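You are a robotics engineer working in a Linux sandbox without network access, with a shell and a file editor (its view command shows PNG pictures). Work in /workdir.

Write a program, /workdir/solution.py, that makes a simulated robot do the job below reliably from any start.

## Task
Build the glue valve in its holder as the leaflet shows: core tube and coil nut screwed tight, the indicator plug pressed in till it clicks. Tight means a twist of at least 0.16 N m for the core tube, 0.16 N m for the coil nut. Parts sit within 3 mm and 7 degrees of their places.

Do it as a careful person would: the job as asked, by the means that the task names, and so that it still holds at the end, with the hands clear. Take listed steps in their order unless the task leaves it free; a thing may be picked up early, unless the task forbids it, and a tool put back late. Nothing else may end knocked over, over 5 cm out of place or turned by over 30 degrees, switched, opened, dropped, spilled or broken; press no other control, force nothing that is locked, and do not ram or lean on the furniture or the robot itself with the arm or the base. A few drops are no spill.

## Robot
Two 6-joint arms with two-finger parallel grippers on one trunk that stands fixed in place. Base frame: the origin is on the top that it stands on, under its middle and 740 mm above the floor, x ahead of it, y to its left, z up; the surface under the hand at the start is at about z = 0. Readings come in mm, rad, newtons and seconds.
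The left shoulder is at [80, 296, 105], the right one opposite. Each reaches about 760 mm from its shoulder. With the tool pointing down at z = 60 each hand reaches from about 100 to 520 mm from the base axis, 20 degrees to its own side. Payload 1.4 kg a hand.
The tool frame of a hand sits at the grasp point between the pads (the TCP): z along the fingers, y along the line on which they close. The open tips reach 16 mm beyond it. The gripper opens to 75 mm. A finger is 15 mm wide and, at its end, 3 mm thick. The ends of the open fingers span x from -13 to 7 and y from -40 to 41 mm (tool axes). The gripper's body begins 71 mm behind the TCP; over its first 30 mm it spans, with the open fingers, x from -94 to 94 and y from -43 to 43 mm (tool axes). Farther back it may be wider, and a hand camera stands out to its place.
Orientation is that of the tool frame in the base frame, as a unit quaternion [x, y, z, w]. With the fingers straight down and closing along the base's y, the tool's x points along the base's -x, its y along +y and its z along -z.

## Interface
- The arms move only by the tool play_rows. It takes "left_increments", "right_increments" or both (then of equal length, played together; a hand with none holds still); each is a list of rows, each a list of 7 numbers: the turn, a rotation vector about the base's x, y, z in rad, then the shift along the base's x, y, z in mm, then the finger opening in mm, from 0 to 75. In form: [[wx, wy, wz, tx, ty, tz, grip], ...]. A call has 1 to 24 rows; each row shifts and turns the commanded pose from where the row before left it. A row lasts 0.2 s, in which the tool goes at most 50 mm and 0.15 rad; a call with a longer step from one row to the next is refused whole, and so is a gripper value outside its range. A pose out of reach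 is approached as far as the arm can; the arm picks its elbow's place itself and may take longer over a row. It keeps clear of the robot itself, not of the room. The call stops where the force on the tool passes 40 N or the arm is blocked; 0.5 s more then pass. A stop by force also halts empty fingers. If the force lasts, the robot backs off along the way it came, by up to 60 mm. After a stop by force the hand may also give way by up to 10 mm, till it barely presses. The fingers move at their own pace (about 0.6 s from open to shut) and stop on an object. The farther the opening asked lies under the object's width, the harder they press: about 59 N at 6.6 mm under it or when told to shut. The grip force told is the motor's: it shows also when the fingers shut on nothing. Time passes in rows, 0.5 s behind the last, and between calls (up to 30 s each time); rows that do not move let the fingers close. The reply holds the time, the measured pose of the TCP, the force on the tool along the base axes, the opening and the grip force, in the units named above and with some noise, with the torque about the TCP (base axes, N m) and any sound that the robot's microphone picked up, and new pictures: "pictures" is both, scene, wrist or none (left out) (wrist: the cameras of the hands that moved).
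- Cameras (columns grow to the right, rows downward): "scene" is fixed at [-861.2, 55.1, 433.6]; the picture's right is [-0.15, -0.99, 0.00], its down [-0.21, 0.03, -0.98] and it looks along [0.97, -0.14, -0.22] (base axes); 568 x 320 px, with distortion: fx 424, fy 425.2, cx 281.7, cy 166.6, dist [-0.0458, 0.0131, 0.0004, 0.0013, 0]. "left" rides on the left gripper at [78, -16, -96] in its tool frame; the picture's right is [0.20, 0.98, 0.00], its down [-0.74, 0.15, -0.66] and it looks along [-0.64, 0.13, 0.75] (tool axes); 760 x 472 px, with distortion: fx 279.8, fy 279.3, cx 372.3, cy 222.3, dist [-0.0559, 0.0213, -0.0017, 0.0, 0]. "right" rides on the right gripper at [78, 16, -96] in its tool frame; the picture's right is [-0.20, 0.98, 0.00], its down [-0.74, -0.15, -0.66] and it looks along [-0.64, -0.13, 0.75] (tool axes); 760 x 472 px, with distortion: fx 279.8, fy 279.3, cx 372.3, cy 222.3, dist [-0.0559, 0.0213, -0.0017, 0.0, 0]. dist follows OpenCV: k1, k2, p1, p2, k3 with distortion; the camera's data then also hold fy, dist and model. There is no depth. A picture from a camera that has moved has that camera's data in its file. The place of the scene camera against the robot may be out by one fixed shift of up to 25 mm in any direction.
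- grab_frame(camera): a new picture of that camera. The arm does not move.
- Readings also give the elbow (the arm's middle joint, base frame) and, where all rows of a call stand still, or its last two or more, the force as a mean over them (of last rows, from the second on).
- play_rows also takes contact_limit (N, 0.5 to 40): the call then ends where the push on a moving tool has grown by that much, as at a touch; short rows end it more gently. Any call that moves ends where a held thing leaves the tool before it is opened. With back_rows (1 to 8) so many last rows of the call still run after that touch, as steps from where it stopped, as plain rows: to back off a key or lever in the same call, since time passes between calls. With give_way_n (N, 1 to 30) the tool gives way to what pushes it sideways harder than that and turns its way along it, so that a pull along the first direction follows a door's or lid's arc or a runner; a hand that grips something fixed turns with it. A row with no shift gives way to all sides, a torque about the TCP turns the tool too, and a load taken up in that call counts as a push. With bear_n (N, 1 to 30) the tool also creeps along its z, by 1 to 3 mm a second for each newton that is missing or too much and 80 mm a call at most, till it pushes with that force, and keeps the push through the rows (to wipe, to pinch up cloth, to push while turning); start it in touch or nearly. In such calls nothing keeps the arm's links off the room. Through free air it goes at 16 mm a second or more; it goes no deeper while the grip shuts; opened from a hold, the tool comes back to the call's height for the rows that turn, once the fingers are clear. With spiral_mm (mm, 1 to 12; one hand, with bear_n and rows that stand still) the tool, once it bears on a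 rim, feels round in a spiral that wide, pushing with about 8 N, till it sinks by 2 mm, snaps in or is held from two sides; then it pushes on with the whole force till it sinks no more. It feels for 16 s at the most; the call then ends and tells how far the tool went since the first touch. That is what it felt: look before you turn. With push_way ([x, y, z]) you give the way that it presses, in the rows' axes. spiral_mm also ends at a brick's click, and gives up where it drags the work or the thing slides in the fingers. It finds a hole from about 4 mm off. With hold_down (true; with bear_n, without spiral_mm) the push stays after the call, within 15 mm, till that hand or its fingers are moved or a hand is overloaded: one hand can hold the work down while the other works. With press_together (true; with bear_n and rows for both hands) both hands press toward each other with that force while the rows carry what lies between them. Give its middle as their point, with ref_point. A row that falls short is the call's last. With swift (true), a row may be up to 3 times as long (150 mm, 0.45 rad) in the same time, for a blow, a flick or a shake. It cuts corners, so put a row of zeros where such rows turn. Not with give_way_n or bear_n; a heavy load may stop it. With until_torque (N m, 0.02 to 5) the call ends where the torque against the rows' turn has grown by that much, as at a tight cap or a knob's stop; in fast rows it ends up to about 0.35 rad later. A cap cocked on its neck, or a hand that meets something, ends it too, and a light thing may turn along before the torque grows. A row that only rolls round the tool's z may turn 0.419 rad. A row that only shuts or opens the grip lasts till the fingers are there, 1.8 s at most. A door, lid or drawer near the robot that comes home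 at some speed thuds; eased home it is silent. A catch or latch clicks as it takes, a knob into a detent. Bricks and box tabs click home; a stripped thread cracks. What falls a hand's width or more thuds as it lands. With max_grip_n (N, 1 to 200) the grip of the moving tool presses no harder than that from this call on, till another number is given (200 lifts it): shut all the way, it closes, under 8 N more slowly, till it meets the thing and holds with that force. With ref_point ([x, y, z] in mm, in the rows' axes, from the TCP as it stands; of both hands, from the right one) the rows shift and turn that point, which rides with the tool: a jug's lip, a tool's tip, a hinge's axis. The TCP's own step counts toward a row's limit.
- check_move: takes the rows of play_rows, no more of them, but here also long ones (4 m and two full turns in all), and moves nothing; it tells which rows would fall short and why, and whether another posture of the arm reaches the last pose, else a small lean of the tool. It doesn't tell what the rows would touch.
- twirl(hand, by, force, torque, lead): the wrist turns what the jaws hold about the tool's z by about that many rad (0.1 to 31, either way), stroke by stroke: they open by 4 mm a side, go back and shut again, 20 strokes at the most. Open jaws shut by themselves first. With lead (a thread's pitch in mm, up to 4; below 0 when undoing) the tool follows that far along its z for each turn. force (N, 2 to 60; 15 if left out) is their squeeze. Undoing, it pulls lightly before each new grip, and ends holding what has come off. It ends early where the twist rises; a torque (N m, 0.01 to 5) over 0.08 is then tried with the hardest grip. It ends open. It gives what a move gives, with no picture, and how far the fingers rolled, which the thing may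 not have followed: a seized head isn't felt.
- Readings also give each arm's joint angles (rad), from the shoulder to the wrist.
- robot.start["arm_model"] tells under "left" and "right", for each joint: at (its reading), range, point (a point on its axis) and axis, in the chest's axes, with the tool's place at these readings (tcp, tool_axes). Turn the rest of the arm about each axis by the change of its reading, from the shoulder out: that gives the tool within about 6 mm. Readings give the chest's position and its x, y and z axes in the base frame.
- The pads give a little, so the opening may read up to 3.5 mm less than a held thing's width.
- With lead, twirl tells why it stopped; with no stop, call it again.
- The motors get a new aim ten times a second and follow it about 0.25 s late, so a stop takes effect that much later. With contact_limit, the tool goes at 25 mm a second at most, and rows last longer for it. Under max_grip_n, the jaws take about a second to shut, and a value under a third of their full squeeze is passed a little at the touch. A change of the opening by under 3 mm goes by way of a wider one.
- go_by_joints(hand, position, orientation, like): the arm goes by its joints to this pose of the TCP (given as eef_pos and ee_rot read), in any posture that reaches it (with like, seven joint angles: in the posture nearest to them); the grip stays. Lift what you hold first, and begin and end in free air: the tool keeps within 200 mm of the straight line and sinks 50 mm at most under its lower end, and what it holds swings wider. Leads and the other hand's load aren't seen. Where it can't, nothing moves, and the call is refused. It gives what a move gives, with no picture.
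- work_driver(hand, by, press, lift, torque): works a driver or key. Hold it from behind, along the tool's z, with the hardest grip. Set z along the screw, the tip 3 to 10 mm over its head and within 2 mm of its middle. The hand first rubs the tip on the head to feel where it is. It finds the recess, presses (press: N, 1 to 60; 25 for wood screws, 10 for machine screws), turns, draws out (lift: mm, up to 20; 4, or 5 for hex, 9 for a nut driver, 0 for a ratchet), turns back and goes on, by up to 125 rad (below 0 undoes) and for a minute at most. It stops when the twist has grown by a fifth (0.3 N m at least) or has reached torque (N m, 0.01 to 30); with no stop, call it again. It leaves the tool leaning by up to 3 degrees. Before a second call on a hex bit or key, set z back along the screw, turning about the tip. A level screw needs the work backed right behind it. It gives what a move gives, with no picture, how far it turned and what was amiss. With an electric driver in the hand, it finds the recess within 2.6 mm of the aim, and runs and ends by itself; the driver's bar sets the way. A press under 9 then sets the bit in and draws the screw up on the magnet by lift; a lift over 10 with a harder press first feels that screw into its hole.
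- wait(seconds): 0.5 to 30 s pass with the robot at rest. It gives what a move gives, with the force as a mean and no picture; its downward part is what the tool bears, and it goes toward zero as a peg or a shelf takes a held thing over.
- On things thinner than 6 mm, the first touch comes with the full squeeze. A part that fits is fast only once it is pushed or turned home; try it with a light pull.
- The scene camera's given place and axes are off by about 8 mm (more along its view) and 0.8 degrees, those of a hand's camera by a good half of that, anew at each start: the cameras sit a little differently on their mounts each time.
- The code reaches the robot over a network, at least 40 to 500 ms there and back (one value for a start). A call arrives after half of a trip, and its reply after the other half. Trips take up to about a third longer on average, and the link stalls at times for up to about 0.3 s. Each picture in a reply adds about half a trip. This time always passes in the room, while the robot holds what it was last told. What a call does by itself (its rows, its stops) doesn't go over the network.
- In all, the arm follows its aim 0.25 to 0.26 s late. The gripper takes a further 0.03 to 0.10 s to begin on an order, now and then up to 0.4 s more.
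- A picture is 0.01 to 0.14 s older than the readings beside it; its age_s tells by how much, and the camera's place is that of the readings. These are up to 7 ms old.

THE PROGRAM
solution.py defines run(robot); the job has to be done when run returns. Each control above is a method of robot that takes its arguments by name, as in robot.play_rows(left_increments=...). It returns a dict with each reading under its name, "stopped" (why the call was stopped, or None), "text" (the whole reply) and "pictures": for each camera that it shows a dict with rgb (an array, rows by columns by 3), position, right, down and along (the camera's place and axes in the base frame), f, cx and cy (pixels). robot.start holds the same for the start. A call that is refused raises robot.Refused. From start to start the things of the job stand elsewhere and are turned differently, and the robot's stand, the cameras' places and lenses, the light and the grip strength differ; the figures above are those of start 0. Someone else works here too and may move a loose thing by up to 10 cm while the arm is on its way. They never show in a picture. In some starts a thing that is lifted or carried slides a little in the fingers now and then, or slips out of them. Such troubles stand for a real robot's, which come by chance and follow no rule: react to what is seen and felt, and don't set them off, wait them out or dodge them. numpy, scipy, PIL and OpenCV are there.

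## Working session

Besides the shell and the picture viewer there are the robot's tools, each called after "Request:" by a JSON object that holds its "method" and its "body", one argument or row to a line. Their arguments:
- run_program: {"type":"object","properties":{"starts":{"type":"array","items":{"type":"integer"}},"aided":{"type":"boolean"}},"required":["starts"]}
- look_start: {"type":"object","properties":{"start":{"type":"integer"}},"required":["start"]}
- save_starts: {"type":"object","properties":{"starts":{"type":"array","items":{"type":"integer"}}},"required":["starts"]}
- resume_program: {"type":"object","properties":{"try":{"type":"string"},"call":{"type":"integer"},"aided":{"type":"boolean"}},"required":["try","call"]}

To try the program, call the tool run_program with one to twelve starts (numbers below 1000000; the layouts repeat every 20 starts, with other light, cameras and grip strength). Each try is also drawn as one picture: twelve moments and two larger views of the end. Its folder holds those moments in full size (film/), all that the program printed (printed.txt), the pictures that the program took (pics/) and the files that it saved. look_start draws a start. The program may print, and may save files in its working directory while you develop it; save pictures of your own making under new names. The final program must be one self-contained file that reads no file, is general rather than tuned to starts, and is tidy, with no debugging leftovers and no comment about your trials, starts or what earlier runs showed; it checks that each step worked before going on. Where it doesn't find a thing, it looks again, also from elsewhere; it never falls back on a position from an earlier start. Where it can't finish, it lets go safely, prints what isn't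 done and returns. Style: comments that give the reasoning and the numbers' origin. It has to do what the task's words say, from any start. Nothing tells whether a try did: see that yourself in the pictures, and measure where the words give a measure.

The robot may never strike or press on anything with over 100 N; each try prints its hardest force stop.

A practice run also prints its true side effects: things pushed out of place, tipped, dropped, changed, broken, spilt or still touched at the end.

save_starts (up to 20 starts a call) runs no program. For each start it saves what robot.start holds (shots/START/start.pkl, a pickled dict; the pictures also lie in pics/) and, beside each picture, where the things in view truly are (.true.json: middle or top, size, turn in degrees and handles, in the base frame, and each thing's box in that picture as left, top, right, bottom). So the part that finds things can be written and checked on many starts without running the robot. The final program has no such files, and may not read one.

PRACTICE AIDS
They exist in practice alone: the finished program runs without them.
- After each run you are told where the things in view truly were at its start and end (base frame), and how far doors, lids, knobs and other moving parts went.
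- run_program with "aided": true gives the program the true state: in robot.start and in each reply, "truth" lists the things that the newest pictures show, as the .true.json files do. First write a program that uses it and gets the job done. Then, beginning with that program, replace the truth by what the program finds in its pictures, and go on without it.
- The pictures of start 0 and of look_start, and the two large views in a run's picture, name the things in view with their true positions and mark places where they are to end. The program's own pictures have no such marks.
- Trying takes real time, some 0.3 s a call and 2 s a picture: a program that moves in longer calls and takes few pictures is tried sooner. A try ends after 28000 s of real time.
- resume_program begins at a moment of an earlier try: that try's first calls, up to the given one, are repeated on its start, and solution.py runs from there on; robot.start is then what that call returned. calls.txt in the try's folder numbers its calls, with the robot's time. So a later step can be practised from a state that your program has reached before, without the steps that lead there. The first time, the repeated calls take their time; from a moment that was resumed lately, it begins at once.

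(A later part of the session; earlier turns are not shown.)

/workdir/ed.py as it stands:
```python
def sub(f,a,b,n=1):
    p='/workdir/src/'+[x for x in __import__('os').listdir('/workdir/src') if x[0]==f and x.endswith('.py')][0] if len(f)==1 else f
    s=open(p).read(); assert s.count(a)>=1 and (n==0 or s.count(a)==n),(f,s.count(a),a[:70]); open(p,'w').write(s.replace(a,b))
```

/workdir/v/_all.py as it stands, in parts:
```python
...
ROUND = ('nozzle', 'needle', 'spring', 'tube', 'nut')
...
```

```bash
cd /workdir && cat src/m_build.py
```

```text
# ---------------------------------------------------------------- putting parts into the valve

# Where a part is tried in turn (mm): a miss is mostly the picture's, and under a millimetre.
TRIES = [(0, 0, 0), (0, 0, 0), *apply(pose(), [(.8, 0, 0), (-.8, 0, 0), (0, .8, 0), (0, -.8, 0)]),
         (1.1, 1.1, 0), (-1.1, -1.1, 0), (1.1, -1.1, 0), (-1.1, 1.1, 0)]
SPECK = np.mgrid[-3:4, -3:4, 0:1].T.reshape(-1, 3)      # points of a level square, 6 mm wide
TIGHT = .16         # N m
# Height of the pads and width of the knurled ring, and the twist to aim for. The nut's twist goes
# through the tube: were it the greater, the tube would turn on and take the coil along.
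THREADED = {'tube': (10.5, 30, .45), 'nut': (11, 26.2, .25)}


class Builder(Hands):
    def __init__(self, robot):
        super().__init__(robot)
        self.fixed = set()          # parts that are on their thread or have clicked: pulling them would lift the valve

    def depth(self, name):
        return depth_of(self.world, name)

    def yaw(self, name):
        return heading(self.world.at(name)[:, 0]) - heading(place_of(self.world, name, 0)[:, 0])

    def is_in(self, name, depth=None, degrees=12):
        """Whether a part stands in the valve deep enough, upright and turned as the leaflet shows."""
        T, step = self.world.at(name), STEPS[name]
        turned = min(abs((self.yaw(name) - yaw + 180) % 360 - 180) for yaw in step.yaws) if step.yaws else 0
        return (norm((T - place_of(self.world, name, 0))[:2, 3]) < 3 and self.depth(name) > (depth or step.enough)
                and angle_between(T[:3, 2], Z) < 6 + 6 * (name == 'spring') and turned < degrees)

    def goal(self, name, depth, yaw):
        """The tool's pose that has the held part at this depth."""
        return place_of(self.world, name, depth, yaw) @ inv(self.world.belief.value[name])

    def doubt(self, name):
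        """How well it is known (mm) where a part's nose is, sideways from its mate."""
        (T, G), (mate, H) = self.world.frame(name), self.world.frame(STEPS[name].mate)
        nose = apply(T, STEPS[name].nose * Z)
        return np.sqrt(self.world.belief.cov((carry(nose - T[:3, 3]) @ G - carry(nose - mate[:3, 3]) @ H)[:2]).trace())

    def witnesses(self, arm, name):
        """The arms whose cameras see a held part and its mate; the free one goes to look from the side."""
        world, step, other = self.world, STEPS[name], self.world.other(arm)
        points = np.vstack([apply(world.at(thing), part_points(thing)[:, :3]) for thing in (name, step.mate)])
        points = points[norm(points - apply(world.at(step.mate), step.mouth)) < 45]
        view = self.viewpoint(other, points, (200, 240, 290, 340), points.mean(0) - arm.camera_frame()[0][:3, 3])
        with contextlib.suppress(Trouble):
            if view is not None:
                self.travel(other, view)
                self.look(other)
                return [arm, other]
        return [arm]

    def hover(self, arm, name, place, eyes, ease=1):
        """Hold the part so that 3 mm of the shoulder's swing alone bring the tool to place()."""
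        nose = apply(self.world.belief.value[name], STEPS[name].nose * Z)
        over = lambda: arm.tool(self.raised(arm, arm.angles(place()), 3.))
        if arm.T[2, 3] - over()[2, 3] > 9:
            self.settle(arm, pose((arm.T[2, 3] - place()[2, 3]) * Z) @ place(), nose, 1, 1.5, 3)
            self.line(arm, pose(3 * Z) @ over(), 4)
        for _ in range(3):
            self.realign(arm)
            self.settle(arm, over(), nose, .35 * ease, 1.2, 1.2)
            for eye in eyes:
                self.look(eye)
            if self.settle(arm, over(), nose, .5 * ease, 1.5, 1.5, tries=0):
                break

    def offer(self, arm, name, place, eyes):
        """Line a part up and lower it. Aimed 8 mm deep, it presses on a rim with a few newtons."""
        self.hover(arm, name, place, eyes)
        self.sink(arm, (arm.T - place())[2, 3] + 8)

    def stir(self, arm, place):
        """On its needle the spring flops up to 3 mm aside, and the tube may land on it. Led round twice
        in a circle that wide, it drags the spring to the end of its play and then slips over it."""
        share = np.linspace(0, 1, 25)
        circle = turn(Z, 900 * share)[:, :3, 0] * np.minimum(3, 24 * np.minimum(share, 1 - share))[:, None]
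        self.follow(arm, arm.angles(pose(circle - 7 * Z) @ place))

    def offer_corner(self, arm, attempt, eyes):
        """The body fits its pocket to about 0.3 mm and a degree, which is closer than a picture tells.

        Tilted by 5 degrees both ways it dips one corner in by 3 mm. It is slid against the two walls
        there and turned to and fro till it drops. The corners away from the inlet come first.
        """
        def tilted(corner, depth, slide):
            T = place_of(self.world, 'body', depth) @ pose(slide * corner) @ turn(np.cross(Z, corner), 5)
            return T @ inv(self.world.belief.value['body'])

        slack = lambda corner: min(arm.links.slack(arm.angles(tilted(corner, -6, -2))), 4)
        corners = sorted((-X - Y, -X + Y, X - Y, X + Y), key=slack, reverse=True)
        corner = corners[attempt % max(sum(slack(corner) > 1 for corner in corners), 1)]
        self.line(arm, tilted(corner, -7, -2), 4)
        self.hover(arm, 'body', lambda: tilted(corner, -3, -2), eyes, 2)
        dip = self.raised(arm, arm.q, -np.linspace(0, -1 - self.depth('body'), 5)[1:])
        slide = arm.angles(np.array([tilted(corner, -1 + k / 6, k - 2) for k in range(1, 7)]))
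        press = self.raised(arm, slide[-1], -np.arange(1., 9))
        sweep = press[-1] + np.outer(3.5 * np.sin(np.arange(1, 21) * np.pi / 10), [0, 0, 0, 0, 0, DEG])
        self.follow(arm, np.vstack([dip, slide, press, sweep]))

    def insert(self, name, arm):
        """Carry the held part over the valve and lead it in."""
        world, step = self.world, STEPS[name]
        yaw = Planner(world, name, spent=2.5).best_yaw(arm)
        if yaw is None:
            raise Trouble('the %s does not sit in the fingers as planned' % name)
        self.travel(arm, arm.angles(self.goal(name, step.clear - 3, yaw)))
        world.may_have_turned(name, 3)
        self.expect(arm, name, .3)
        eyes = [arm]
        for gate, past in step.gates:
            for k, aside in enumerate(TRIES):
                if len(eyes) == 1 and (k == 1 or not k and self.doubt(name) > .6):
                    eyes = self.witnesses(arm, name)
                if name == 'body':
                    self.offer_corner(arm, k, eyes)
                else:
                    self.offer(arm, name, lambda: pose(aside) @ self.goal(name, gate, yaw), eyes)
                if gate < 0 and self.depth(name) < past:
                    self.stir(arm, self.goal(name, gate, yaw))
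                self.look(arm)
                # A nozzle that is held low stops on the fingertips at once; its shank is in, so it is let go.
                if self.depth(name) > past or name == 'nozzle' and k > 2:
                    break
                self.sink(arm, gate - (7 if name == 'body' else 4) - self.depth(name))
            else:
                raise Trouble('the %s does not go in' % name)
        if self.depth(name) < step.lead - 1 or name == 'body':
            self.line(arm, self.goal(name, step.lead + 1, yaw), 3)
            self.look(arm)

    def press(self, name, arm):
        """Push with growing force till the snap is heard; from 16 N on the valve would tip in its holder.

        A plug that sits askew in the fingers does not snap. Let go, it rights itself in the socket.
        """
        for _ in range(3):
            for force in (4, 5, 7, 9, 11):
                if not self.snapped:
                    self.play(arm, [arm.aim] * 8, bear_n=force, push_way=[0, 0, -1])
            self.realign(arm)
            if self.snapped:
                return self.fixed.add(name)
            self.world.attach(name, None)
            self.fingers(arm, arm.opening + 8)
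            self.fingers(arm, 0, STEPS[name].squeeze)
            self.world.grasped(name, arm)
            self.world.belief.loosen(name, self.world.slip(name))
            self.look(arm)
        raise Trouble('it does not click')

    def straighten(self, name):
        """Turn the coil on its tube till it points as the leaflet shows, before the nut clamps it."""
        world = self.world
        world.may_have_turned(name, 4)
        self.lookout(apply(world.at(name), MODELS[name][-1].corners))
        for _ in range(3):
            if self.is_in(name, degrees=3):
                return
            planner = Planner(world, name)
            move = planner.cheapest(planner.where_it_is())
            self.seize(name, move)
            try:
                for _ in range(2):
                    self.settle(move.arm, self.goal(name, self.depth(name), 180), PAD, 1, 1, 1.5, tries=6)
                    self.look(move.arm)
            finally:
                self.let_go(move.arm, name)
            world.may_have_turned(name, 2)
            self.look(move.arm)

    def shows_in_valve(self, name, shot, yaw):
        """Look for a part at all depths of its way in, and set it down at the one that fits best."""
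        world, step, fits = self.world, STEPS[name], []
        mate, G = world.frame(step.mate)
        play, wobble = {'needle': (.4, 2), 'spring': (1, 3)}.get(name, (.4, 1))

        def expect(depth):
            T = place_of(world, name, depth, yaw)
            world.set_down(name, T, spread((play, play, 1.2), (wobble, wobble, 3)), carry(T[:3, 3] - mate[:3, 3]) @ G)

        deepest = 8 if name == 'nozzle' else step.seat          # from 13 mm on, the collar hides the nozzle
        for depth in np.arange(deepest, max(deepest - 28, -3), -2.5):
            expect(depth)
            fit = world.fit(shot, name)
            fits.append((fit.quality * (fit.count >= 20) - fit.surprise / 30, depth, fit))
        merit, depth, fit = max(fits, key=lambda one: one[0])
        expect(depth)
        if name == 'nozzle':
            merit *= np.mean(label_at(shot.paints, shot.pixels(apply(fit.T, SPECK + 32 * Z)[None])) == BRASS) > .6
        if merit > .3:
            world.absorb(shot, name, fit)
        return merit > .3

    def nozzle_is_down(self):
        """Seen from above, the empty bore is blue: log(blue / red) is 1.4 or more over the wood's. With brass in it, under 0.6."""
        bore = apply(self.world.at('body'), SPECK + 28 * Z)
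        if not (shot := self.lookout(bore)):
            return False
        pixels = shot.pixels(apply(self.world.at('body'), SPECK + 31 * Z)[None])
        red, blue, _ = np.median(sample(tints(shot.rgb), pixels)[0], axis=0) - shot.arm.wood
        if blue - red < .9:
            self.world.set_down('nozzle', place_of(self.world, 'nozzle', STEPS['nozzle'].seat), spread(.5, 1))
        return blue - red < .9

    def inspect(self, name, shot=None):
        """Whether a part that left the hand is in the valve: by the picture at hand, else by new ones.

        The picture at hand is from above and tells the depth poorly, so it can only confirm.
        """
        last, place = self.world.lost[name], place_of(self.world, name, STEPS[name].lead)
        points = apply(place, part_points(name)[:, :3])
        points = points[points[:, 2] >= np.median(points[:, 2])]
        for k in range(bool(not shot), 2 if name == 'nozzle' else 3):
            if k:
                shot = self.lookout(points, points.mean(0) - shot.eye if shot else X + Y)
            if shot and self.shows_in_valve(name, shot, heading(last[:, 0]) - heading(place[:, 0])) and (k or self.is_in(name)):
                return True
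            self.world.set_down(name, last, spread(1, 1))
            self.world.lose(name)
        return name == 'nozzle' and self.nozzle_is_down()

    def twist(self, arm, name, again=False):
        """The torque against a clockwise turn about a part's axis, with the joints' friction in it."""
        if again:
            self.play(arm, [arm.aim])
        lever = (arm.T[:3, 3] - self.world.at(name)[:3, 3]) / 1000
        return (self.reply[arm.name + '_moment'] + np.cross(lever, self.reply[arm.name + '_force']))[2]

    def stroke(self, arm, name, poses):
        """Turn the hand through these poses, and tell the twist after every third (18 degrees)."""
        for k in range(1, len(poses) - 2, 3):
            self.follow(arm, arm.angles(poses[k:k + 3]))
            yield self.twist(arm, name)

    def screw(self, name, height, width, aim):
        """Turn a part down its thread, stroke by stroke, till it is tight.

        The joints' friction shows in the twist, so each reading is taken against those of the
        earlier strokes at the same angle, the first of them made with open fingers. They scatter by
        0.03 N m, so a high one is read three times. It is also tight if the pads slip above the limit.
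        """
        world = self.world
        arm, tools = Planner(world, name).strokes(height, width)
        axis = inv(world.at('holder')) @ place_of(world, name, 0)
        poses = lambda up: world.at('holder') @ axis @ pose((up - self.depth(name)) * Z) @ tools
        tight = lambda: twists[-1] > aim or min(twists[-2:]) > 2 * TIGHT or min(twists[-5:]) > TIGHT + .02
        self.make_way(arm)
        self.fingers(arm, width + 16)
        self.reach(arm, lambda: poses(0)[0], lambda _: self.look(arm))
        free, twists = [list(self.stroke(arm, name, poses(-1)))], [0]
        while not tight():
            if len(twists) > 200:                   # ten turns; either thread has less than seven
                raise Trouble('it does not get tight')
            self.follow(arm, arm.angles(poses(1)[::-1]))
            self.realign(arm)
            self.look(arm)
            self.settle(arm, poses(0)[0], PAD, .8, 1.5, 1.5)
            self.fingers(arm, 0, 45)
            if abs(arm.opening - width) > 4:
                raise Trouble('the fingers do not find it')
            self.fixed.add(name)
            readings = []
            for reading, usual in zip(self.stroke(arm, name, poses(-1)), np.median(free, axis=0)):
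                readings.append(reading)
                if reading - usual > TIGHT:
                    reading = np.mean([reading] + [self.twist(arm, name, again=True) for _ in range(2)])
                twists.append(reading - usual)
                if tight():
                    break
            free.append(readings)
            self.play(arm, [arm.q])
            self.fingers(arm, width + 16)
            world.belief.value[name] = pose(-len(readings) / 20 * Z) @ world.at(name)      # about 1 mm a turn
            world.belief.loosen(name, spread((.1, .1, .5), .3))
        print('The %s is tight: %.2f N m.' % (name, max(twists[-5:])))
        self.lift(arm, 30)
        self.look(arm)
```

```bash
cd /workdir && cat src/n_task.py; cat dev/log.py dev/common.py dev/e2.py dev/e3.py
```

```text
# ---------------------------------------------------------------- the job

class Job(Builder):
    def survey(self):
        """Look round with both hands; find the holder, which also tells the arms' errors, and then the rest."""
        world = self.world
        for arm in world.arms.values():
            arm.home = self.stance(arm, 0, 180, 160, 3)
            self.park(arm)
        for arm in world.arms.values():
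            pictures = []
            for inward, far in (0, 0), (30, 0), (60, 0), (60, 1), (30, 1), (0, 1):
                self.travel(arm, self.stance(arm, inward, *((250, 235, 22) if far else (190, 165, 3))))
                pictures.append(self.picture(arm))
                world.shots.append(Shot(pictures[-1], arm))
            world.learn_camera(arm, pictures)
            self.park(arm)
        self.find('holder', np.array([350, 0]), 450, world.shots)
        world.set_down('leaflet', find_leaflet(world), spread(1, 1))
        for name in LOOSE:
            world.lost[name] = world.at('holder') @ pose(-100 * Y)
            sighting = (finder := Finder(world, name, world.shots, world.at('holder')[:2, 3], 450)).best()
            if sighting and sighting.views > 1 and sighting.usual:
                finder.accept(sighting)
        for arm in world.arms.values():
            self.choose_home(arm)
        for name in list(world.lost):
            with contextlib.suppress(Trouble):
                in_rack = name in IN_RACK and 'rack' in world.carrier
                self.find(name, world.at('rack' if in_rack else 'holder')[:2, 3], 150 if in_rack else 450, world.shots)
        world.map_clutter()

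    def catch_up(self, name):
        """Find again whatever has been moved or has fallen, first within 150 mm of where it was.

        The part in work may have landed in the valve. Other things can wait till their turn.
        """
        world = self.world
        if name in IN_RACK and not at_valve(world, name):
            world.lose('rack')
        for thing in filter(world.lost.__contains__, LOOSE):
            with contextlib.suppress(Trouble):
                if not (thing == name and at_valve(world, name) and self.inspect(name)):
                    self.find(thing, world.lost[thing][:2, 3], 150, self.recent, 10)
        if name in world.lost:
            self.find(name, world.at('holder')[:2, 3], 450, self.recent, 24)

    def bring(self, name, failed):
        """Take a part and put it into the valve, or down where it can be taken better."""
        move = Planner(self.world, name).plan(failed)
        failed.append(move)
        self.snapped = False
        self.take(name, move)
        if move.spot is not None:
            self.put_down(name, move.arm, move.spot)
            failed.clear()
            return
        self.insert(name, move.arm)
        if name == 'plug':
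            self.press(name, move.arm)
        self.let_go(move.arm, name)
        self.world.lose(name)
        if not self.inspect(name, self.look(move.arm)):
            raise Trouble('the %s did not stay in the valve' % name)

    def recover(self):
        """Bring the hands up and empty after a trouble, with a held part left on the bench."""
        for arm in sorted(self.world.arms.values(), key=lambda arm: arm.T[2, 3]):
            if self.held_by(arm) == 'plug' and self.snapped:
                self.fixed.add('plug')
                self.let_go(arm, 'plug')
            held = self.held_by(arm)
            if not held and arm.grip < 5:
                self.fingers(arm, arm.opening + 12)
            gap, height = self.room(arm, arm.q[None])[0]
            if held or height < (130 if gap < 15 else 60):
                with contextlib.suppress(Trouble):
                    self.lift(arm, 25)
            held = self.held_by(arm)
            if held:
                self.look(arm)
                self.put_down(held, arm, Planner(self.world, held).spot_for(arm))

    def assemble(self, name):
        world, step, failed, trouble = self.world, STEPS[name], [], None
        for built in PARTS[:PARTS.index(name)]:     # the valve has play in its holder
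            if built in world.carrier:
                world.belief.loosen(built, spread(.15, .15))
        if name == 'plug':
            world.may_have_turned('coil', 3)
        for _ in range(12):
            try:
                if trouble or name in world.lost:
                    self.recover()
                    world.lose(name)
                    self.catch_up(name)
                    trouble = None
                if name in THREADED and (name in self.fixed or self.is_in(name)):
                    if name == 'nut' and name not in self.fixed:
                        self.straighten('coil')
                    self.screw(name, *THREADED[name])
                    if self.depth(name) > step.seat - 2.5:
                        return
                    raise Trouble('it is tight before it is down')
                if name in self.fixed or name != 'plug' and self.is_in(name):
                    return
                self.bring(name, failed)
            except (Trouble, self.robot.Refused) as error:
                print(trouble := '%s: %s' % (name, error))
        raise Trouble('the %s is not in place' % name)

    def check(self):
        """Look at the finished valve from two sides."""
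        world, outer, seen = self.world, ('body', 'coil', 'nut', 'plug'), set()
        for name in outer:
            world.belief.loosen(name, spread(1, 2))
        points = np.vstack([apply(world.at(name), part_points(name)[::4, :3]) for name in outer])
        for across in world.at('holder')[:3, :2].T:
            shot = self.lookout(points, across)
            seen |= {name for name, fit in shot.seen.items() if fit.quality > .3} if shot else set()
        amiss = [name for name in outer if name not in seen or not self.is_in(name, STEPS[name].seat - 2.5, 7)]
        print('Not seen in place at the end: %s.' % ', '.join(amiss) if amiss else 'The valve is built.')


def run(robot):
    job, to_do = Job(robot), list(PARTS)
    try:
        job.survey()
        while to_do:
            job.assemble(to_do[0])
            to_do.pop(0)
        job.check()
    except (Trouble, robot.Refused) as trouble:
        print('Not done: %s (%s)' % (', '.join(to_do), trouble))
    with contextlib.suppress(Trouble, robot.Refused):
        job.recover()
        for arm in job.world.arms.values():
            job.make_way(arm)
import pickle, time, os, traceback, sys
np.set_printoptions(suppress=True,precision=2,linewidth=170); cv2.setNumThreads(1)
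_tr=open('trace.txt','w',buffering=1); _print=print
def trace(*a): _print(*a,file=_tr)
def print(*a): _print('@%d'%(len(RB[0].log)-1+RB[0].base),*a); trace('***',*a)
RB=[None]
class Logged:
    def __init__(s,robot): RB[0]=s; s._r=robot; s.start=robot.start; s.Refused=robot.Refused; s.log=[dict(call='start',args={},rep=robot.start,h=None,tag=None)]; s.t0=time.time(); s.c0=time.process_time(); s.truth={}; s.base=0
    def __getattr__(s,k):
        def f(**a):
            assert len(s.log)<LIMIT[0],'call limit'; rep=getattr(s._r,k)(**a); lite=dict(rep)
            lite['pictures']={h:{**p,'rgb':cv2.imencode('.jpg',p['rgb'],[1,97,cv2.IMWRITE_JPEG_SAMPLING_FACTOR,0x111111])[1]} for h,p in rep.get('pictures',{}).items()}
            s.log.append(dict(call=k,args=a,rep=lite,h=a.get('camera'),tag=TAG[0]))
            for t in rep.get('truth') or []: s.truth[SHORT.get(t['name'],t['name'])]=t
            if rep['stopped'] or 'short' in rep['text'] or 'hear' in rep['text']: print('!',k,rep['stopped'],[l[:160] for l in rep['text'].split('\n') if 'short' in l or 'hear' in l])
            return rep
        return f
    def save(s): pickle.dump(s.log,open('log.pkl','wb')); print('real',round(time.time()-s.t0),'cpu',round(time.process_time()-s.c0),'sim',s.log[-1]['rep']['time_s'])
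TAG=['']; LIMIT=[1700]
SHORT={'valve body':'body','brass nozzle':'nozzle','armature needle':'needle','return spring':'spring','core tube':'tube','round coil':'coil','coil nut':'nut','indicator plug':'plug','valve parts block':'rack'}
MMD=np.array([1,1,1,DEG,DEG,DEG])
import sys
def truth_pose(t):
    n=SHORT.get(t['name'],t['name']); c=np.array(t['centre']); R=turn(Z,t['yaw']+180*(n=='coil')); off={'body':7.3,'coil':13.5}.get(n,0)
    if t['tilt']>45: return pose(c)@R@turn(X,90)@pose((0,0,-t['size'][2]/2))
    return pose(c)@R@pose((-off,0,-t['size'][2]/2))
def draw(view,things,hiding=(),pad=14,size=400,text=None,gamma=.75,centre=None,mm=45):
    U=[view.outline(m,T,[t for j,t in enumerate(things) if j!=i]+list(hiding),3.5)[1] for i,(m,T) in enumerate(things)]
    c=view.pixels(centre).clip(-500,1500); r=int(mm*280/norm(centre-view.eye)); k=size/(2*r); lo=c.astype(int)-r
    M=np.array([[k,0,(.5-lo[0])*k-.5],[0,k,(.5-lo[1])*k-.5]])
    im=cv2.warpAffine(np.ascontiguousarray(view.rgb[:,:,::-1]),M,(size,size),flags=cv2.INTER_CUBIC); im=(255*(im/255.)**gamma).astype(np.uint8)
    for uu,c in zip(U,[(0,255,0),(255,0,255),(0,255,255),(255,255,0),(0,0,255)]*4):
        for p in (uu-lo+.5)*k-.5:
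            if 0<=min(p) and max(p)<size: cv2.circle(im,(int(round(p[0]*4)),int(round(p[1]*4))),3,c,-1,cv2.LINE_AA,2)
    im=cv2.rotate(im,cv2.ROTATE_180)
    if text: cv2.putText(im,str(text),(3,15),0,.5,(0,0,0),3); cv2.putText(im,str(text),(3,15),0,.5,(255,255,255),1)
    return im
def now(g): return len(g.robot.log)-1+g.robot.base
def show(g,shot,name,text=''):
    W=g.world; n=now(g); os.makedirs('o',exist_ok=True)
    if name not in W.carrier:
        trace(n,text,'(no %s)'%name)
        if name in W.lost: cv2.imwrite(f'o/{n:04d}.jpg',draw(shot,W.placed(),W.hiding(shot)[:2],centre=W.lost[name][:3,3],text=f'{n} {shot.arm.name[0]} lost {name} {text}'))
        return
    c=apply(W.at(name),corners_of(MODELS[name]).mean(0))
    cv2.imwrite(f'o/{n:04d}.jpg',draw(shot,W.placed(),W.hiding(shot)[:2],centre=c,text=f'{n} {shot.arm.name[0]} {name} {text}'))
    T,G=W.frame(name); st=STEPS.get(name); t=g.robot.truth.get(name); fresh=any(SHORT.get(x['name'])==name for x in g.reply.get('truth') or []); rel=''; mate=None
    if st:
        p=apply(T,st.nose*Z); M,GM=W.frame(st.mate); m=apply(M,st.mouth); d=(p-m)@W.at('holder')[:3,:3]
        if norm(d[:2])<40: mate=st.mate; rel=f'xy {d[:2]} depth {-d[2]:.1f} sd {np.sqrt(W.belief.cov((carry(p-T[:3,3])@G-carry(p-M[:3,3])@GM)[:3]).diagonal())}'
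    trace(n,shot.arm.name[0],text,name,' '.join(f'{k[:3]}={v.quality:.2f}/{v.surprise:.1f}' for k,v in shot.seen.items() if k in(name,'holder',mate)),'|',rel,f'z {T[2,3]:.1f} tilt {angle_between(T[:3,2],Z):.1f}',*(('| true',[int(x) for x in t['centre']],'foot',int(t['foot_top_z'][0]),'tilt',t['tilt'],'yaw',int(t['yaw'])) if fresh else ()))
    g.robot.log[-1]['world']=(dict(W.belief.value),{k:v and v.name for k,v in W.carrier.items()},shot.T,shot.own_hand[1],text,name)
_look=Rig.look
def look(g,arm,*a,**k):
    shot=_look(g,arm,*a,**k); f=sys._getframe(1)
    while f.f_code.co_name in('look','<lambda>','<listcomp>','<genexpr>'): f=f.f_back
    show(g,shot,TAG[0] or 'holder',f.f_code.co_name); return shot
Rig.look=look
def checkpoint(g,tag):
    n=now(g); W=g.world
    if not os.path.exists('shots.pkl'): pickle.dump([(x.arm.name,x.stance,dict(rgb=x.rgb,f=x.K[0,0],fy=x.K[1,1],cx=x.K[0,2],cy=x.K[1,2])) for x in W.shots],open('shots.pkl','wb'))
    pickle.dump((n,W.belief.value,W.belief.P,{k:v and v.name for k,v in W.carrier.items()},{h:{k:v for k,v in a.__dict__.items() if k not in('belief','links')} for h,a in W.arms.items()},{k:v for k,v in W.__dict__.items() if k not in('belief','arms','carrier','shots')}),open(f'ck_{tag}.pkl','wb'))
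    trace('CHECKPOINT',tag,n)
def restore(R,path):
    d=os.path.dirname(path); n,value,P,car,arms,rest=pickle.load(open(path,'rb')); st=R.start; R.start=pickle.load(open(d+'/first.pkl','rb'))
    if hasattr(R,'log'): pickle.dump(R.start,open('first.pkl','wb'))
    g=Job(R); R.start=st; R.base=n; W=g.world; g.reply=st; g.fixed={x for x in('tube','nut','plug') if PARTS.index(x)<(PARTS+('check',)).index(path.split('ck_')[1][:-4])}
    W.belief.value.update(value); W.belief.P=P; W.carrier={k:v and W.arms[v] for k,v in car.items()}; W.__dict__.update(rest)
    for h,(q,play),p in pickle.load(open(d+'/shots.pkl','rb')): a=W.arms[h]; a.q,a.play,a.opening=q,play,75; W.shots.append(Shot(p,a))
    for h,x in arms.items(): W.arms[h].__dict__.update(x)
    return g
_assemble=Job.assemble
def assemble(g,name):
    TAG[0]=name; checkpoint(g,name); _assemble(g,name); t=g.robot.truth.get(name)
    trace('*** ok',name,now(g),*((t['foot_top_z'][0],t['tilt']) if t else ()))
Job.assemble=assemble
_plan=Planner.plan
def plan(p,*a):
    m=_plan(p,*a); G=m.grasp.tool; T=p.world.at(p.name)
    (trace if m.spot is None else print)('plan',p.name,round(m.cost,1),m.arm.name,'lean',np.copysign(angle_between(G[:3,2],-Z),-G[2,0]).round(),'at',T[:3,3].round(),None if m.spot is None else m.spot[:3,3].round()); return m
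Planner.plan=plan
_best=Finder.best
def best(f):
    b=_best(f); t=RB[0].truth.get(f.name); trace('find',f.name,len(f.shots),b and (round(b.merit,2),b.views,apply(b.T,f.middle).round(),b.T[2,2].round(1)),t and (t['centre'],t['tilt'])); return b
Finder.best=best
_lookout=Hands.lookout
def lookout(g,points,*a):
    sh=_lookout(g,points,*a); trace('lookout',points.mean(0).round(),sh and (sh.arm.name,sh.eye.round())); return sh
Hands.lookout=lookout
_pulse=Rig.pulse
def pulse(g,arm,wanted):
    q,aim,kick=arm.q.copy(),arm.aim.copy(),arm.kick.copy(); _pulse(g,arm,wanted); g.robot.log[-1]['pulse']=(arm.name,q,aim,kick,wanted,arm.q.copy(),arm.aim.copy())
Rig.pulse=pulse
_play=Rig.play
def play(g,arm,aims,**k):
    q,aim=arm.q.copy(),arm.aim.copy(); r=_play(g,arm,aims,**k); g.robot.log[-1]['play']=(arm.name,q,aim,np.array(aims),arm.q.copy(),g.held_by(arm),sys._getframe(1).f_code.co_name); return r
Rig.play=play
_stroke=Builder.stroke
def stroke(g,arm,name,poses):
    R=[]
    try:
        for r in _stroke(g,arm,name,poses): R.append(r); yield r
    finally: trace('stroke',now(g),arm.name[0],np.round(R,2),arm.opening,g.reply[arm.name+'_grasp_force'])
Builder.stroke=stroke
_check=Job.check
def check(g):
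    checkpoint(g,'check'); _check(g); trace('final',*[(n,round(g.depth(n),1),round((g.yaw(n)+90)%180-90,1)) for n in('body','coil','nut','plug')])
    print(*['%s %d/%d/%d'%(n[:3],t['foot_top_z'][0],t['tilt'],t['yaw']) for n in PARTS if (t:=g.robot.truth.get(n))])
Job.check=check
_run=run
def run(robot):
    R=Logged(robot); pickle.dump(R.start,open('first.pkl','wb'))
    try: _run(R)
    except Exception: print(traceback.format_exc()[-900:])
    R.save()
def run(robot):
    R=Logged(robot); path,last=open('/workdir/dev/resume.txt').read().split()
    try:
        g=restore(R,path)
        for name in PARTS[PARTS.index(path.split('ck_')[1][:-4]):PARTS.index(last)+1]: g.assemble(name)
        if last=='plug': g.check()
    except Exception: print(traceback.format_exc()[-900:])
    R.save()
```

```bash
cd /workdir && cat a6.py off.py a3.py; ls v/*.pkl
```

```text
from off import *
from multiprocessing import Pool
def load(s):
    W,shots,TR=shots_of(s); W.shots=shots
    value,P,car,W.clutter=pickle.load(open(f'v/w_{s:02d}.pkl','rb')); W.belief.value.update(value); W.belief.P=P; W.carrier=car
    g=Job.__new__(Job); g.world=W
    for a in W.arms.values(): a.opening=75; a.q=g.stance(a,-10,180,160,3)
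    for a in W.arms.values(): g.choose_home(a)
    for a in W.arms.values(): a.q=a.home
    return g,W,TR
def one(s):
    cv2.setNumThreads(1); g,W,TR=load(s); out=f'{s}: homes '+str([round(a.home[0]/DEG) for a in W.arms.values()])
    for n in PARTS:
        if n not in W.carrier: W.set_down(n,truth_pose(TR[n]) if n in TR else resting(n,ways_to_rest(n)[0],(300,0)),spread(1,1))
    for n in PARTS:
        t0=time.time(); out+=f'\n   {n}:'
        try:
            for k in range(3):
                m=Planner(W,n).plan(); out+=' | '+desc(m)
                if m.spot is None: break
                W.set_down(n,m.spot,spread(1,1))
            W.set_down(n,place_of(W,n,STEPS[n].seat,(STEPS[n].yaws or (0,))[0]),spread(1,1))
            if n in THREADED: a,tl=Planner(W,n).strokes(*THREADED[n][:2]); out+=f' strokes {a.name} {len(tl)*6}'
            if n=='coil': p=Planner(W,n); out+=' straighten '+desc(p.cheapest(p.where_it_is()))
        except Trouble as e: out+=f' TROUBLE {e}'; W.set_down(n,place_of(W,n,STEPS[n].seat,(STEPS[n].yaws or (0,))[0]),spread(1,1))
        out+=f' ({time.time()-t0:.0f}s)'
    print(out,flush=True)
if __name__=='__main__': Pool(2).map(one,[int(a) for a in sys.argv[1:]] or range(20),1)
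from rp import *
def world_from(path):
    d=os.path.dirname(path); n,value,P,car,arms,rest=pickle.load(open(path,'rb')); W=World(pickle.load(open(d+'/first.pkl','rb')))
    W.belief.value.update(value); W.belief.P=P; W.carrier={k:v and W.arms[v] for k,v in car.items()}; W.__dict__.update(rest)
    for h,x in arms.items(): W.arms[h].__dict__.update(x)
    for h,(q,play),p in pickle.load(open(d+'/shots.pkl','rb')): a=W.arms[h]; a.q,a.play,a.opening=q,play,75; W.shots.append(Shot(p,a))
    for h,x in arms.items(): W.arms[h].__dict__.update(x)
    return W
def desc(m):
    G=m.grasp.tool
    return '%.1f %s lean %.0f h %.1f w %.0f'%(m.cost,m.arm.name[0],np.copysign(angle_between(G[:3,2],-Z),-G[2,0]),apply(G,PAD)[2],m.grasp.width)+('' if m.spot is None else ' -> %s z%.0f'%(m.spot[:2,3].round(),m.spot[2,2]))
from rp import *
from multiprocessing import Pool
TP={r[0]:r[2] for r in pickle.load(open('v/tints.pkl','rb'))}
def err(n,T,U):
    m=middle_of(n)[0]; d=norm(apply(T,m)-apply(U,m))
    if n in ROUND: a=angle_between(T[:3,2],U[:3,2])
    else:
        a=norm(rotvec(T@inv(U)))/DEG
        if n in('rack','plug'): a=min(a,norm(rotvec(T@turn(Z,180)@inv(U)))/DEG)
    return d,a
def one(s):
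    cv2.setNumThreads(1); W,shots,TR=shots_of(s); t0=time.time(); W.shots=shots; out=f'{s}:'
    for n in ['holder',*LOOSE]:
        F=Finder(W,n,shots,*(((350,0),450) if n=='holder' else (W.at('holder')[:2,3],450))); U=TP[s][n] if n=='holder' else truth_pose(TR[n]) if n in TR else None
        if not (B:=F.best()): out+=f' {n} NONE'; continue
        ok=B.views>1 and B.usual
        if ok: F.accept(B)
        if n=='holder': W.set_down('leaflet',find_leaflet(W),spread(1,1)); out+=f" {W.at(n)[:2,3].round()} {heading(W.at(n)[:,0]):.0f}"
        e=err(n,W.at(n) if ok else B.T,U) if U is not None else (999,999)
        out+=f' {n[:4]}{B.views}'+('' if ok else '?')+(f'({B.merit:.1f})' if B.merit<.6 else '')+(f' BAD({e[0]:.0f},{e[1]:.0f})' if e[0]>20 or e[1]>10 else '')
    W.map_clutter(); im=cv2.cvtColor(np.where(W.clutter<0,0,255).astype(np.uint8),cv2.COLOR_GRAY2BGR); im=cv2.resize(im,None,fx=3,fy=3,interpolation=cv2.INTER_NEAREST)
    for k,t in TR.items(): cv2.circle(im,(int((t['centre'][1]+705)*.3),int((t['centre'][0]+5)*.3)),3,(0,160,0) if k in MODELS else (0,0,255),-1)
    im=cv2.copyMakeBorder(cv2.rotate(im,cv2.ROTATE_180),2,2,2,2,0,value=(255,0,0)); cv2.putText(im,str(s),(200,205),0,.5,(255,0,255),1); cv2.imwrite(f'v/cl_{s:02d}.png',im)
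    pickle.dump((W.belief.value,W.belief.P,W.carrier,W.clutter),open(f'v/w_{s:02d}.pkl','wb'))
    print(out,round(time.time()-t0),flush=True)
if __name__=='__main__':
    Pool(2).map(one,[int(a) for a in sys.argv[1:]] or range(20),1)
    mont(sorted(glob.glob('v/cl_*')),4,'v/a.png')
v/cal1.pkl
v/cands.pkl
v/first.pkl
v/guard.pkl
v/he.pkl
v/he1.pkl
v/hold.pkl
v/moves.pkl
v/pulses.pkl
v/r5.pkl
v/tints.pkl
v/w_00.pkl
v/w_01.pkl
v/w_02.pkl
v/w_03.pkl
v/w_04.pkl
v/w_05.pkl
v/w_06.pkl
v/w_07.pkl
v/w_08.pkl
v/w_09.pkl
v/w_10.pkl
v/w_11.pkl
v/w_12.pkl
v/w_13.pkl
v/w_14.pkl
v/w_15.pkl
v/w_16.pkl
v/w_17.pkl
v/w_18.pkl
v/w_19.pkl
```

```bash
cd /workdir && sed -i 's/g.stance(a,-10,180,160,3)/g.stance(a,0,180,160,3)/' a6.py && time python3 a6.py 13 5 6 12 0 17
```

```text
multiprocessing.pool.RemoteTraceback: 
"""
Traceback (most recent call last):
  File "/workdir/a6.py", line 19, in one
    m=Planner(W,n).plan(); out+=' | '+desc(m)
      ~~~~~~~^^^^^
  File "/workdir/v/_all.py", line 1438, in __init__
    self.world, self.name, self.step, self.grasps, self.spent = world, name, STEPS[name], grasps_of(name), spent
                                                                                          ~~~~~~~~~^^^^^^
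  File "/workdir/v/_all.py", line 1426, in grasps_of
    for way in (90, -90) * (name in ROUND and length < 60):
               ~~~~~~~~~~^~~~~~~~~~~~~~~~~~~~~~~~~~~~~~~~~
TypeError: can't multiply sequence by non-int of type 'numpy.bool'
"""

The above exception was the direct cause of the following exception:

Traceback (most recent call last):
  File "/workdir/a6.py", line 28, in <module>
    if __name__=='__main__': Pool(2).map(one,[int(a) for a in sys.argv[1:]] or range(20),1)
                             ~~~~~~~~~~~^^^^^^^^^^^^^^^^^^^^^^^^^^^^^^^^^^^^^^^^^^^^^^^^^^^
TypeError: can't multiply sequence by non-int of type 'numpy.bool'

real	0m17.942s
user	0m24.686s
sys	0m0.471s
```

```bash
cd /workdir && python3 - <<'E'
from ed import sub
sub('k', "for way in (90, -90) * (name in ROUND and length < 60):", "for way in (90, -90) if name in ROUND and length < 60 else ():")
E
time python3 a6.py 13 5 6 12 0 17
```

```text
5: homes [-60, 60]
   body: | 3.6 l lean 0 h 20.0 w 36 (1s)
   nozzle: | 4.9 l lean -7 h 33.2 w 13 (4s)
   needle: | 13.9 r lean 90 h 30.0 w 13 -> [ 298. -137.] z0 | 9.1 l lean -52 h 32.1 w 13 (13s)
   spring: | 4.6 l lean -15 h 15.3 w 12 (3s)
   tube: | 4.1 l lean -15 h 28.0 w 18 strokes left 240 (1s)
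   coil: | 4.9 r lean 15 h 20.0 w 36 straighten 1.1 l lean 15 h 20.0 w 36 (1s)
   nut: | 4.0 r lean -15 h 11.0 w 26 strokes left 186 (3s)
   plug: | 4.9 l lean 8 h 22.0 w 18 (0s)
13: homes [-59, 60]
   body: | 4.0 l lean -7 h 20.0 w 36 (1s)
   nozzle: | 4.4 l lean 0 h 33.2 w 13 (5s)
   needle: | 9.5 l lean -52 h 32.1 w 13 (3s)
   spring: | 4.5 l lean -15 h 15.3 w 12 (3s)
   tube: | 5.4 l lean 15 h 28.0 w 18 strokes left 246 (1s)
   coil: | 7.9 r lean 15 h 20.0 w 36 -> [195. 105.] z1 | 4.0 l lean -22 h 20.0 w 36 straighten 1.2 l lean 8 h 20.0 w 36 (19s)
   nut: | 6.6 l lean -22 h 11.0 w 26 strokes left 234 (3s)
   plug: | 4.3 l lean -15 h 22.0 w 18 (0s)
6: homes [-60, -1]
   body: | 4.8 r lean 0 h 20.0 w 36 (1s)
   nozzle: | 5.4 r lean 8 h 33.2 w 13 (3s)
   needle: TROUBLE neither hand can take the needle where it is (0s)
   spring: | 5.7 r lean 8 h 15.3 w 12 (3s)
   tube: | 3.9 r lean -15 h 28.0 w 18 strokes right 240 (1s)
   coil: | 4.8 r lean -7 h 20.0 w 36 straighten 1.3 r lean 8 h 20.0 w 36 (1s)
   nut: | 4.5 r lean -7 h 11.0 w 26 strokes right 234 (4s)
   plug: | 5.1 r lean -15 h 22.0 w 18 (0s)
0: homes [-61, -2]
   body: | 4.9 r lean 0 h 20.0 w 36 (0s)
   nozzle: | 4.6 r lean 8 h 33.2 w 13 (4s)
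   needle: | 14.3 r lean 90 h 30.0 w 13 -> [ 285. -311.] z0 | 9.3 r lean -60 h 31.8 w 13 (8s)
   spring: | 4.9 r lean 8 h 15.3 w 12 (3s)
   tube: | 4.9 r lean -15 h 28.0 w 18 strokes right 240 (1s)
   coil: | 10.8 r lean 38 h 20.0 w 36 straighten 1.4 r lean 15 h 20.0 w 36 (1s)
   nut: | 4.9 r lean 15 h 11.0 w 26 strokes right 168 (3s)
   plug: | 4.8 r lean -15 h 22.0 w 18 (0s)
12: homes [-58, 2]
   body: | 3.6 r lean -7 h 20.0 w 36 (0s)
   nozzle: | 4.0 r lean 0 h 33.2 w 13 (6s)
   needle: | 70.4 l lean -135 h 17.5 w 13 -> [206. 247.] z0 | 14.4 l lean 68 h 31.3 w 13 (16s)
   spring: | 5.2 r lean 0 h 15.3 w 12 (3s)
   tube: | 3.9 r lean 8 h 28.0 w 18 strokes right 240 (2s)
   coil: | 5.1 r lean 8 h 20.0 w 36 straighten 1.4 r lean 8 h 20.0 w 36 (1s)
   nut: | 3.6 r lean -15 h 11.0 w 26 strokes right 240 (2s)
   plug: | 4.8 l lean 15 h 22.0 w 18 (0s)
17: homes [-60, 60]
   body: | 14.3 r lean 0 h 33.5 w 20 (10s)
   nozzle: | 6.0 l lean 15 h 33.2 w 13 (1s)
   needle: | 9.4 r lean -52 h 32.1 w 13 (1s)
   spring: | 4.8 l lean -15 h 15.3 w 12 (1s)
   tube: | 4.0 r lean -15 h 28.0 w 18 strokes right 240 (1s)
   coil: | 4.6 r lean 15 h 20.0 w 36 straighten 1.2 r lean 15 h 20.0 w 36 (1s)
   nut: | 4.5 l lean -23 h 11.0 w 26 strokes right 168 (1s)
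   plug: | 5.2 l lean 15 h 22.0 w 18 (0s)
real	1m24.943s
user	2m35.859s
sys	0m1.055s
```

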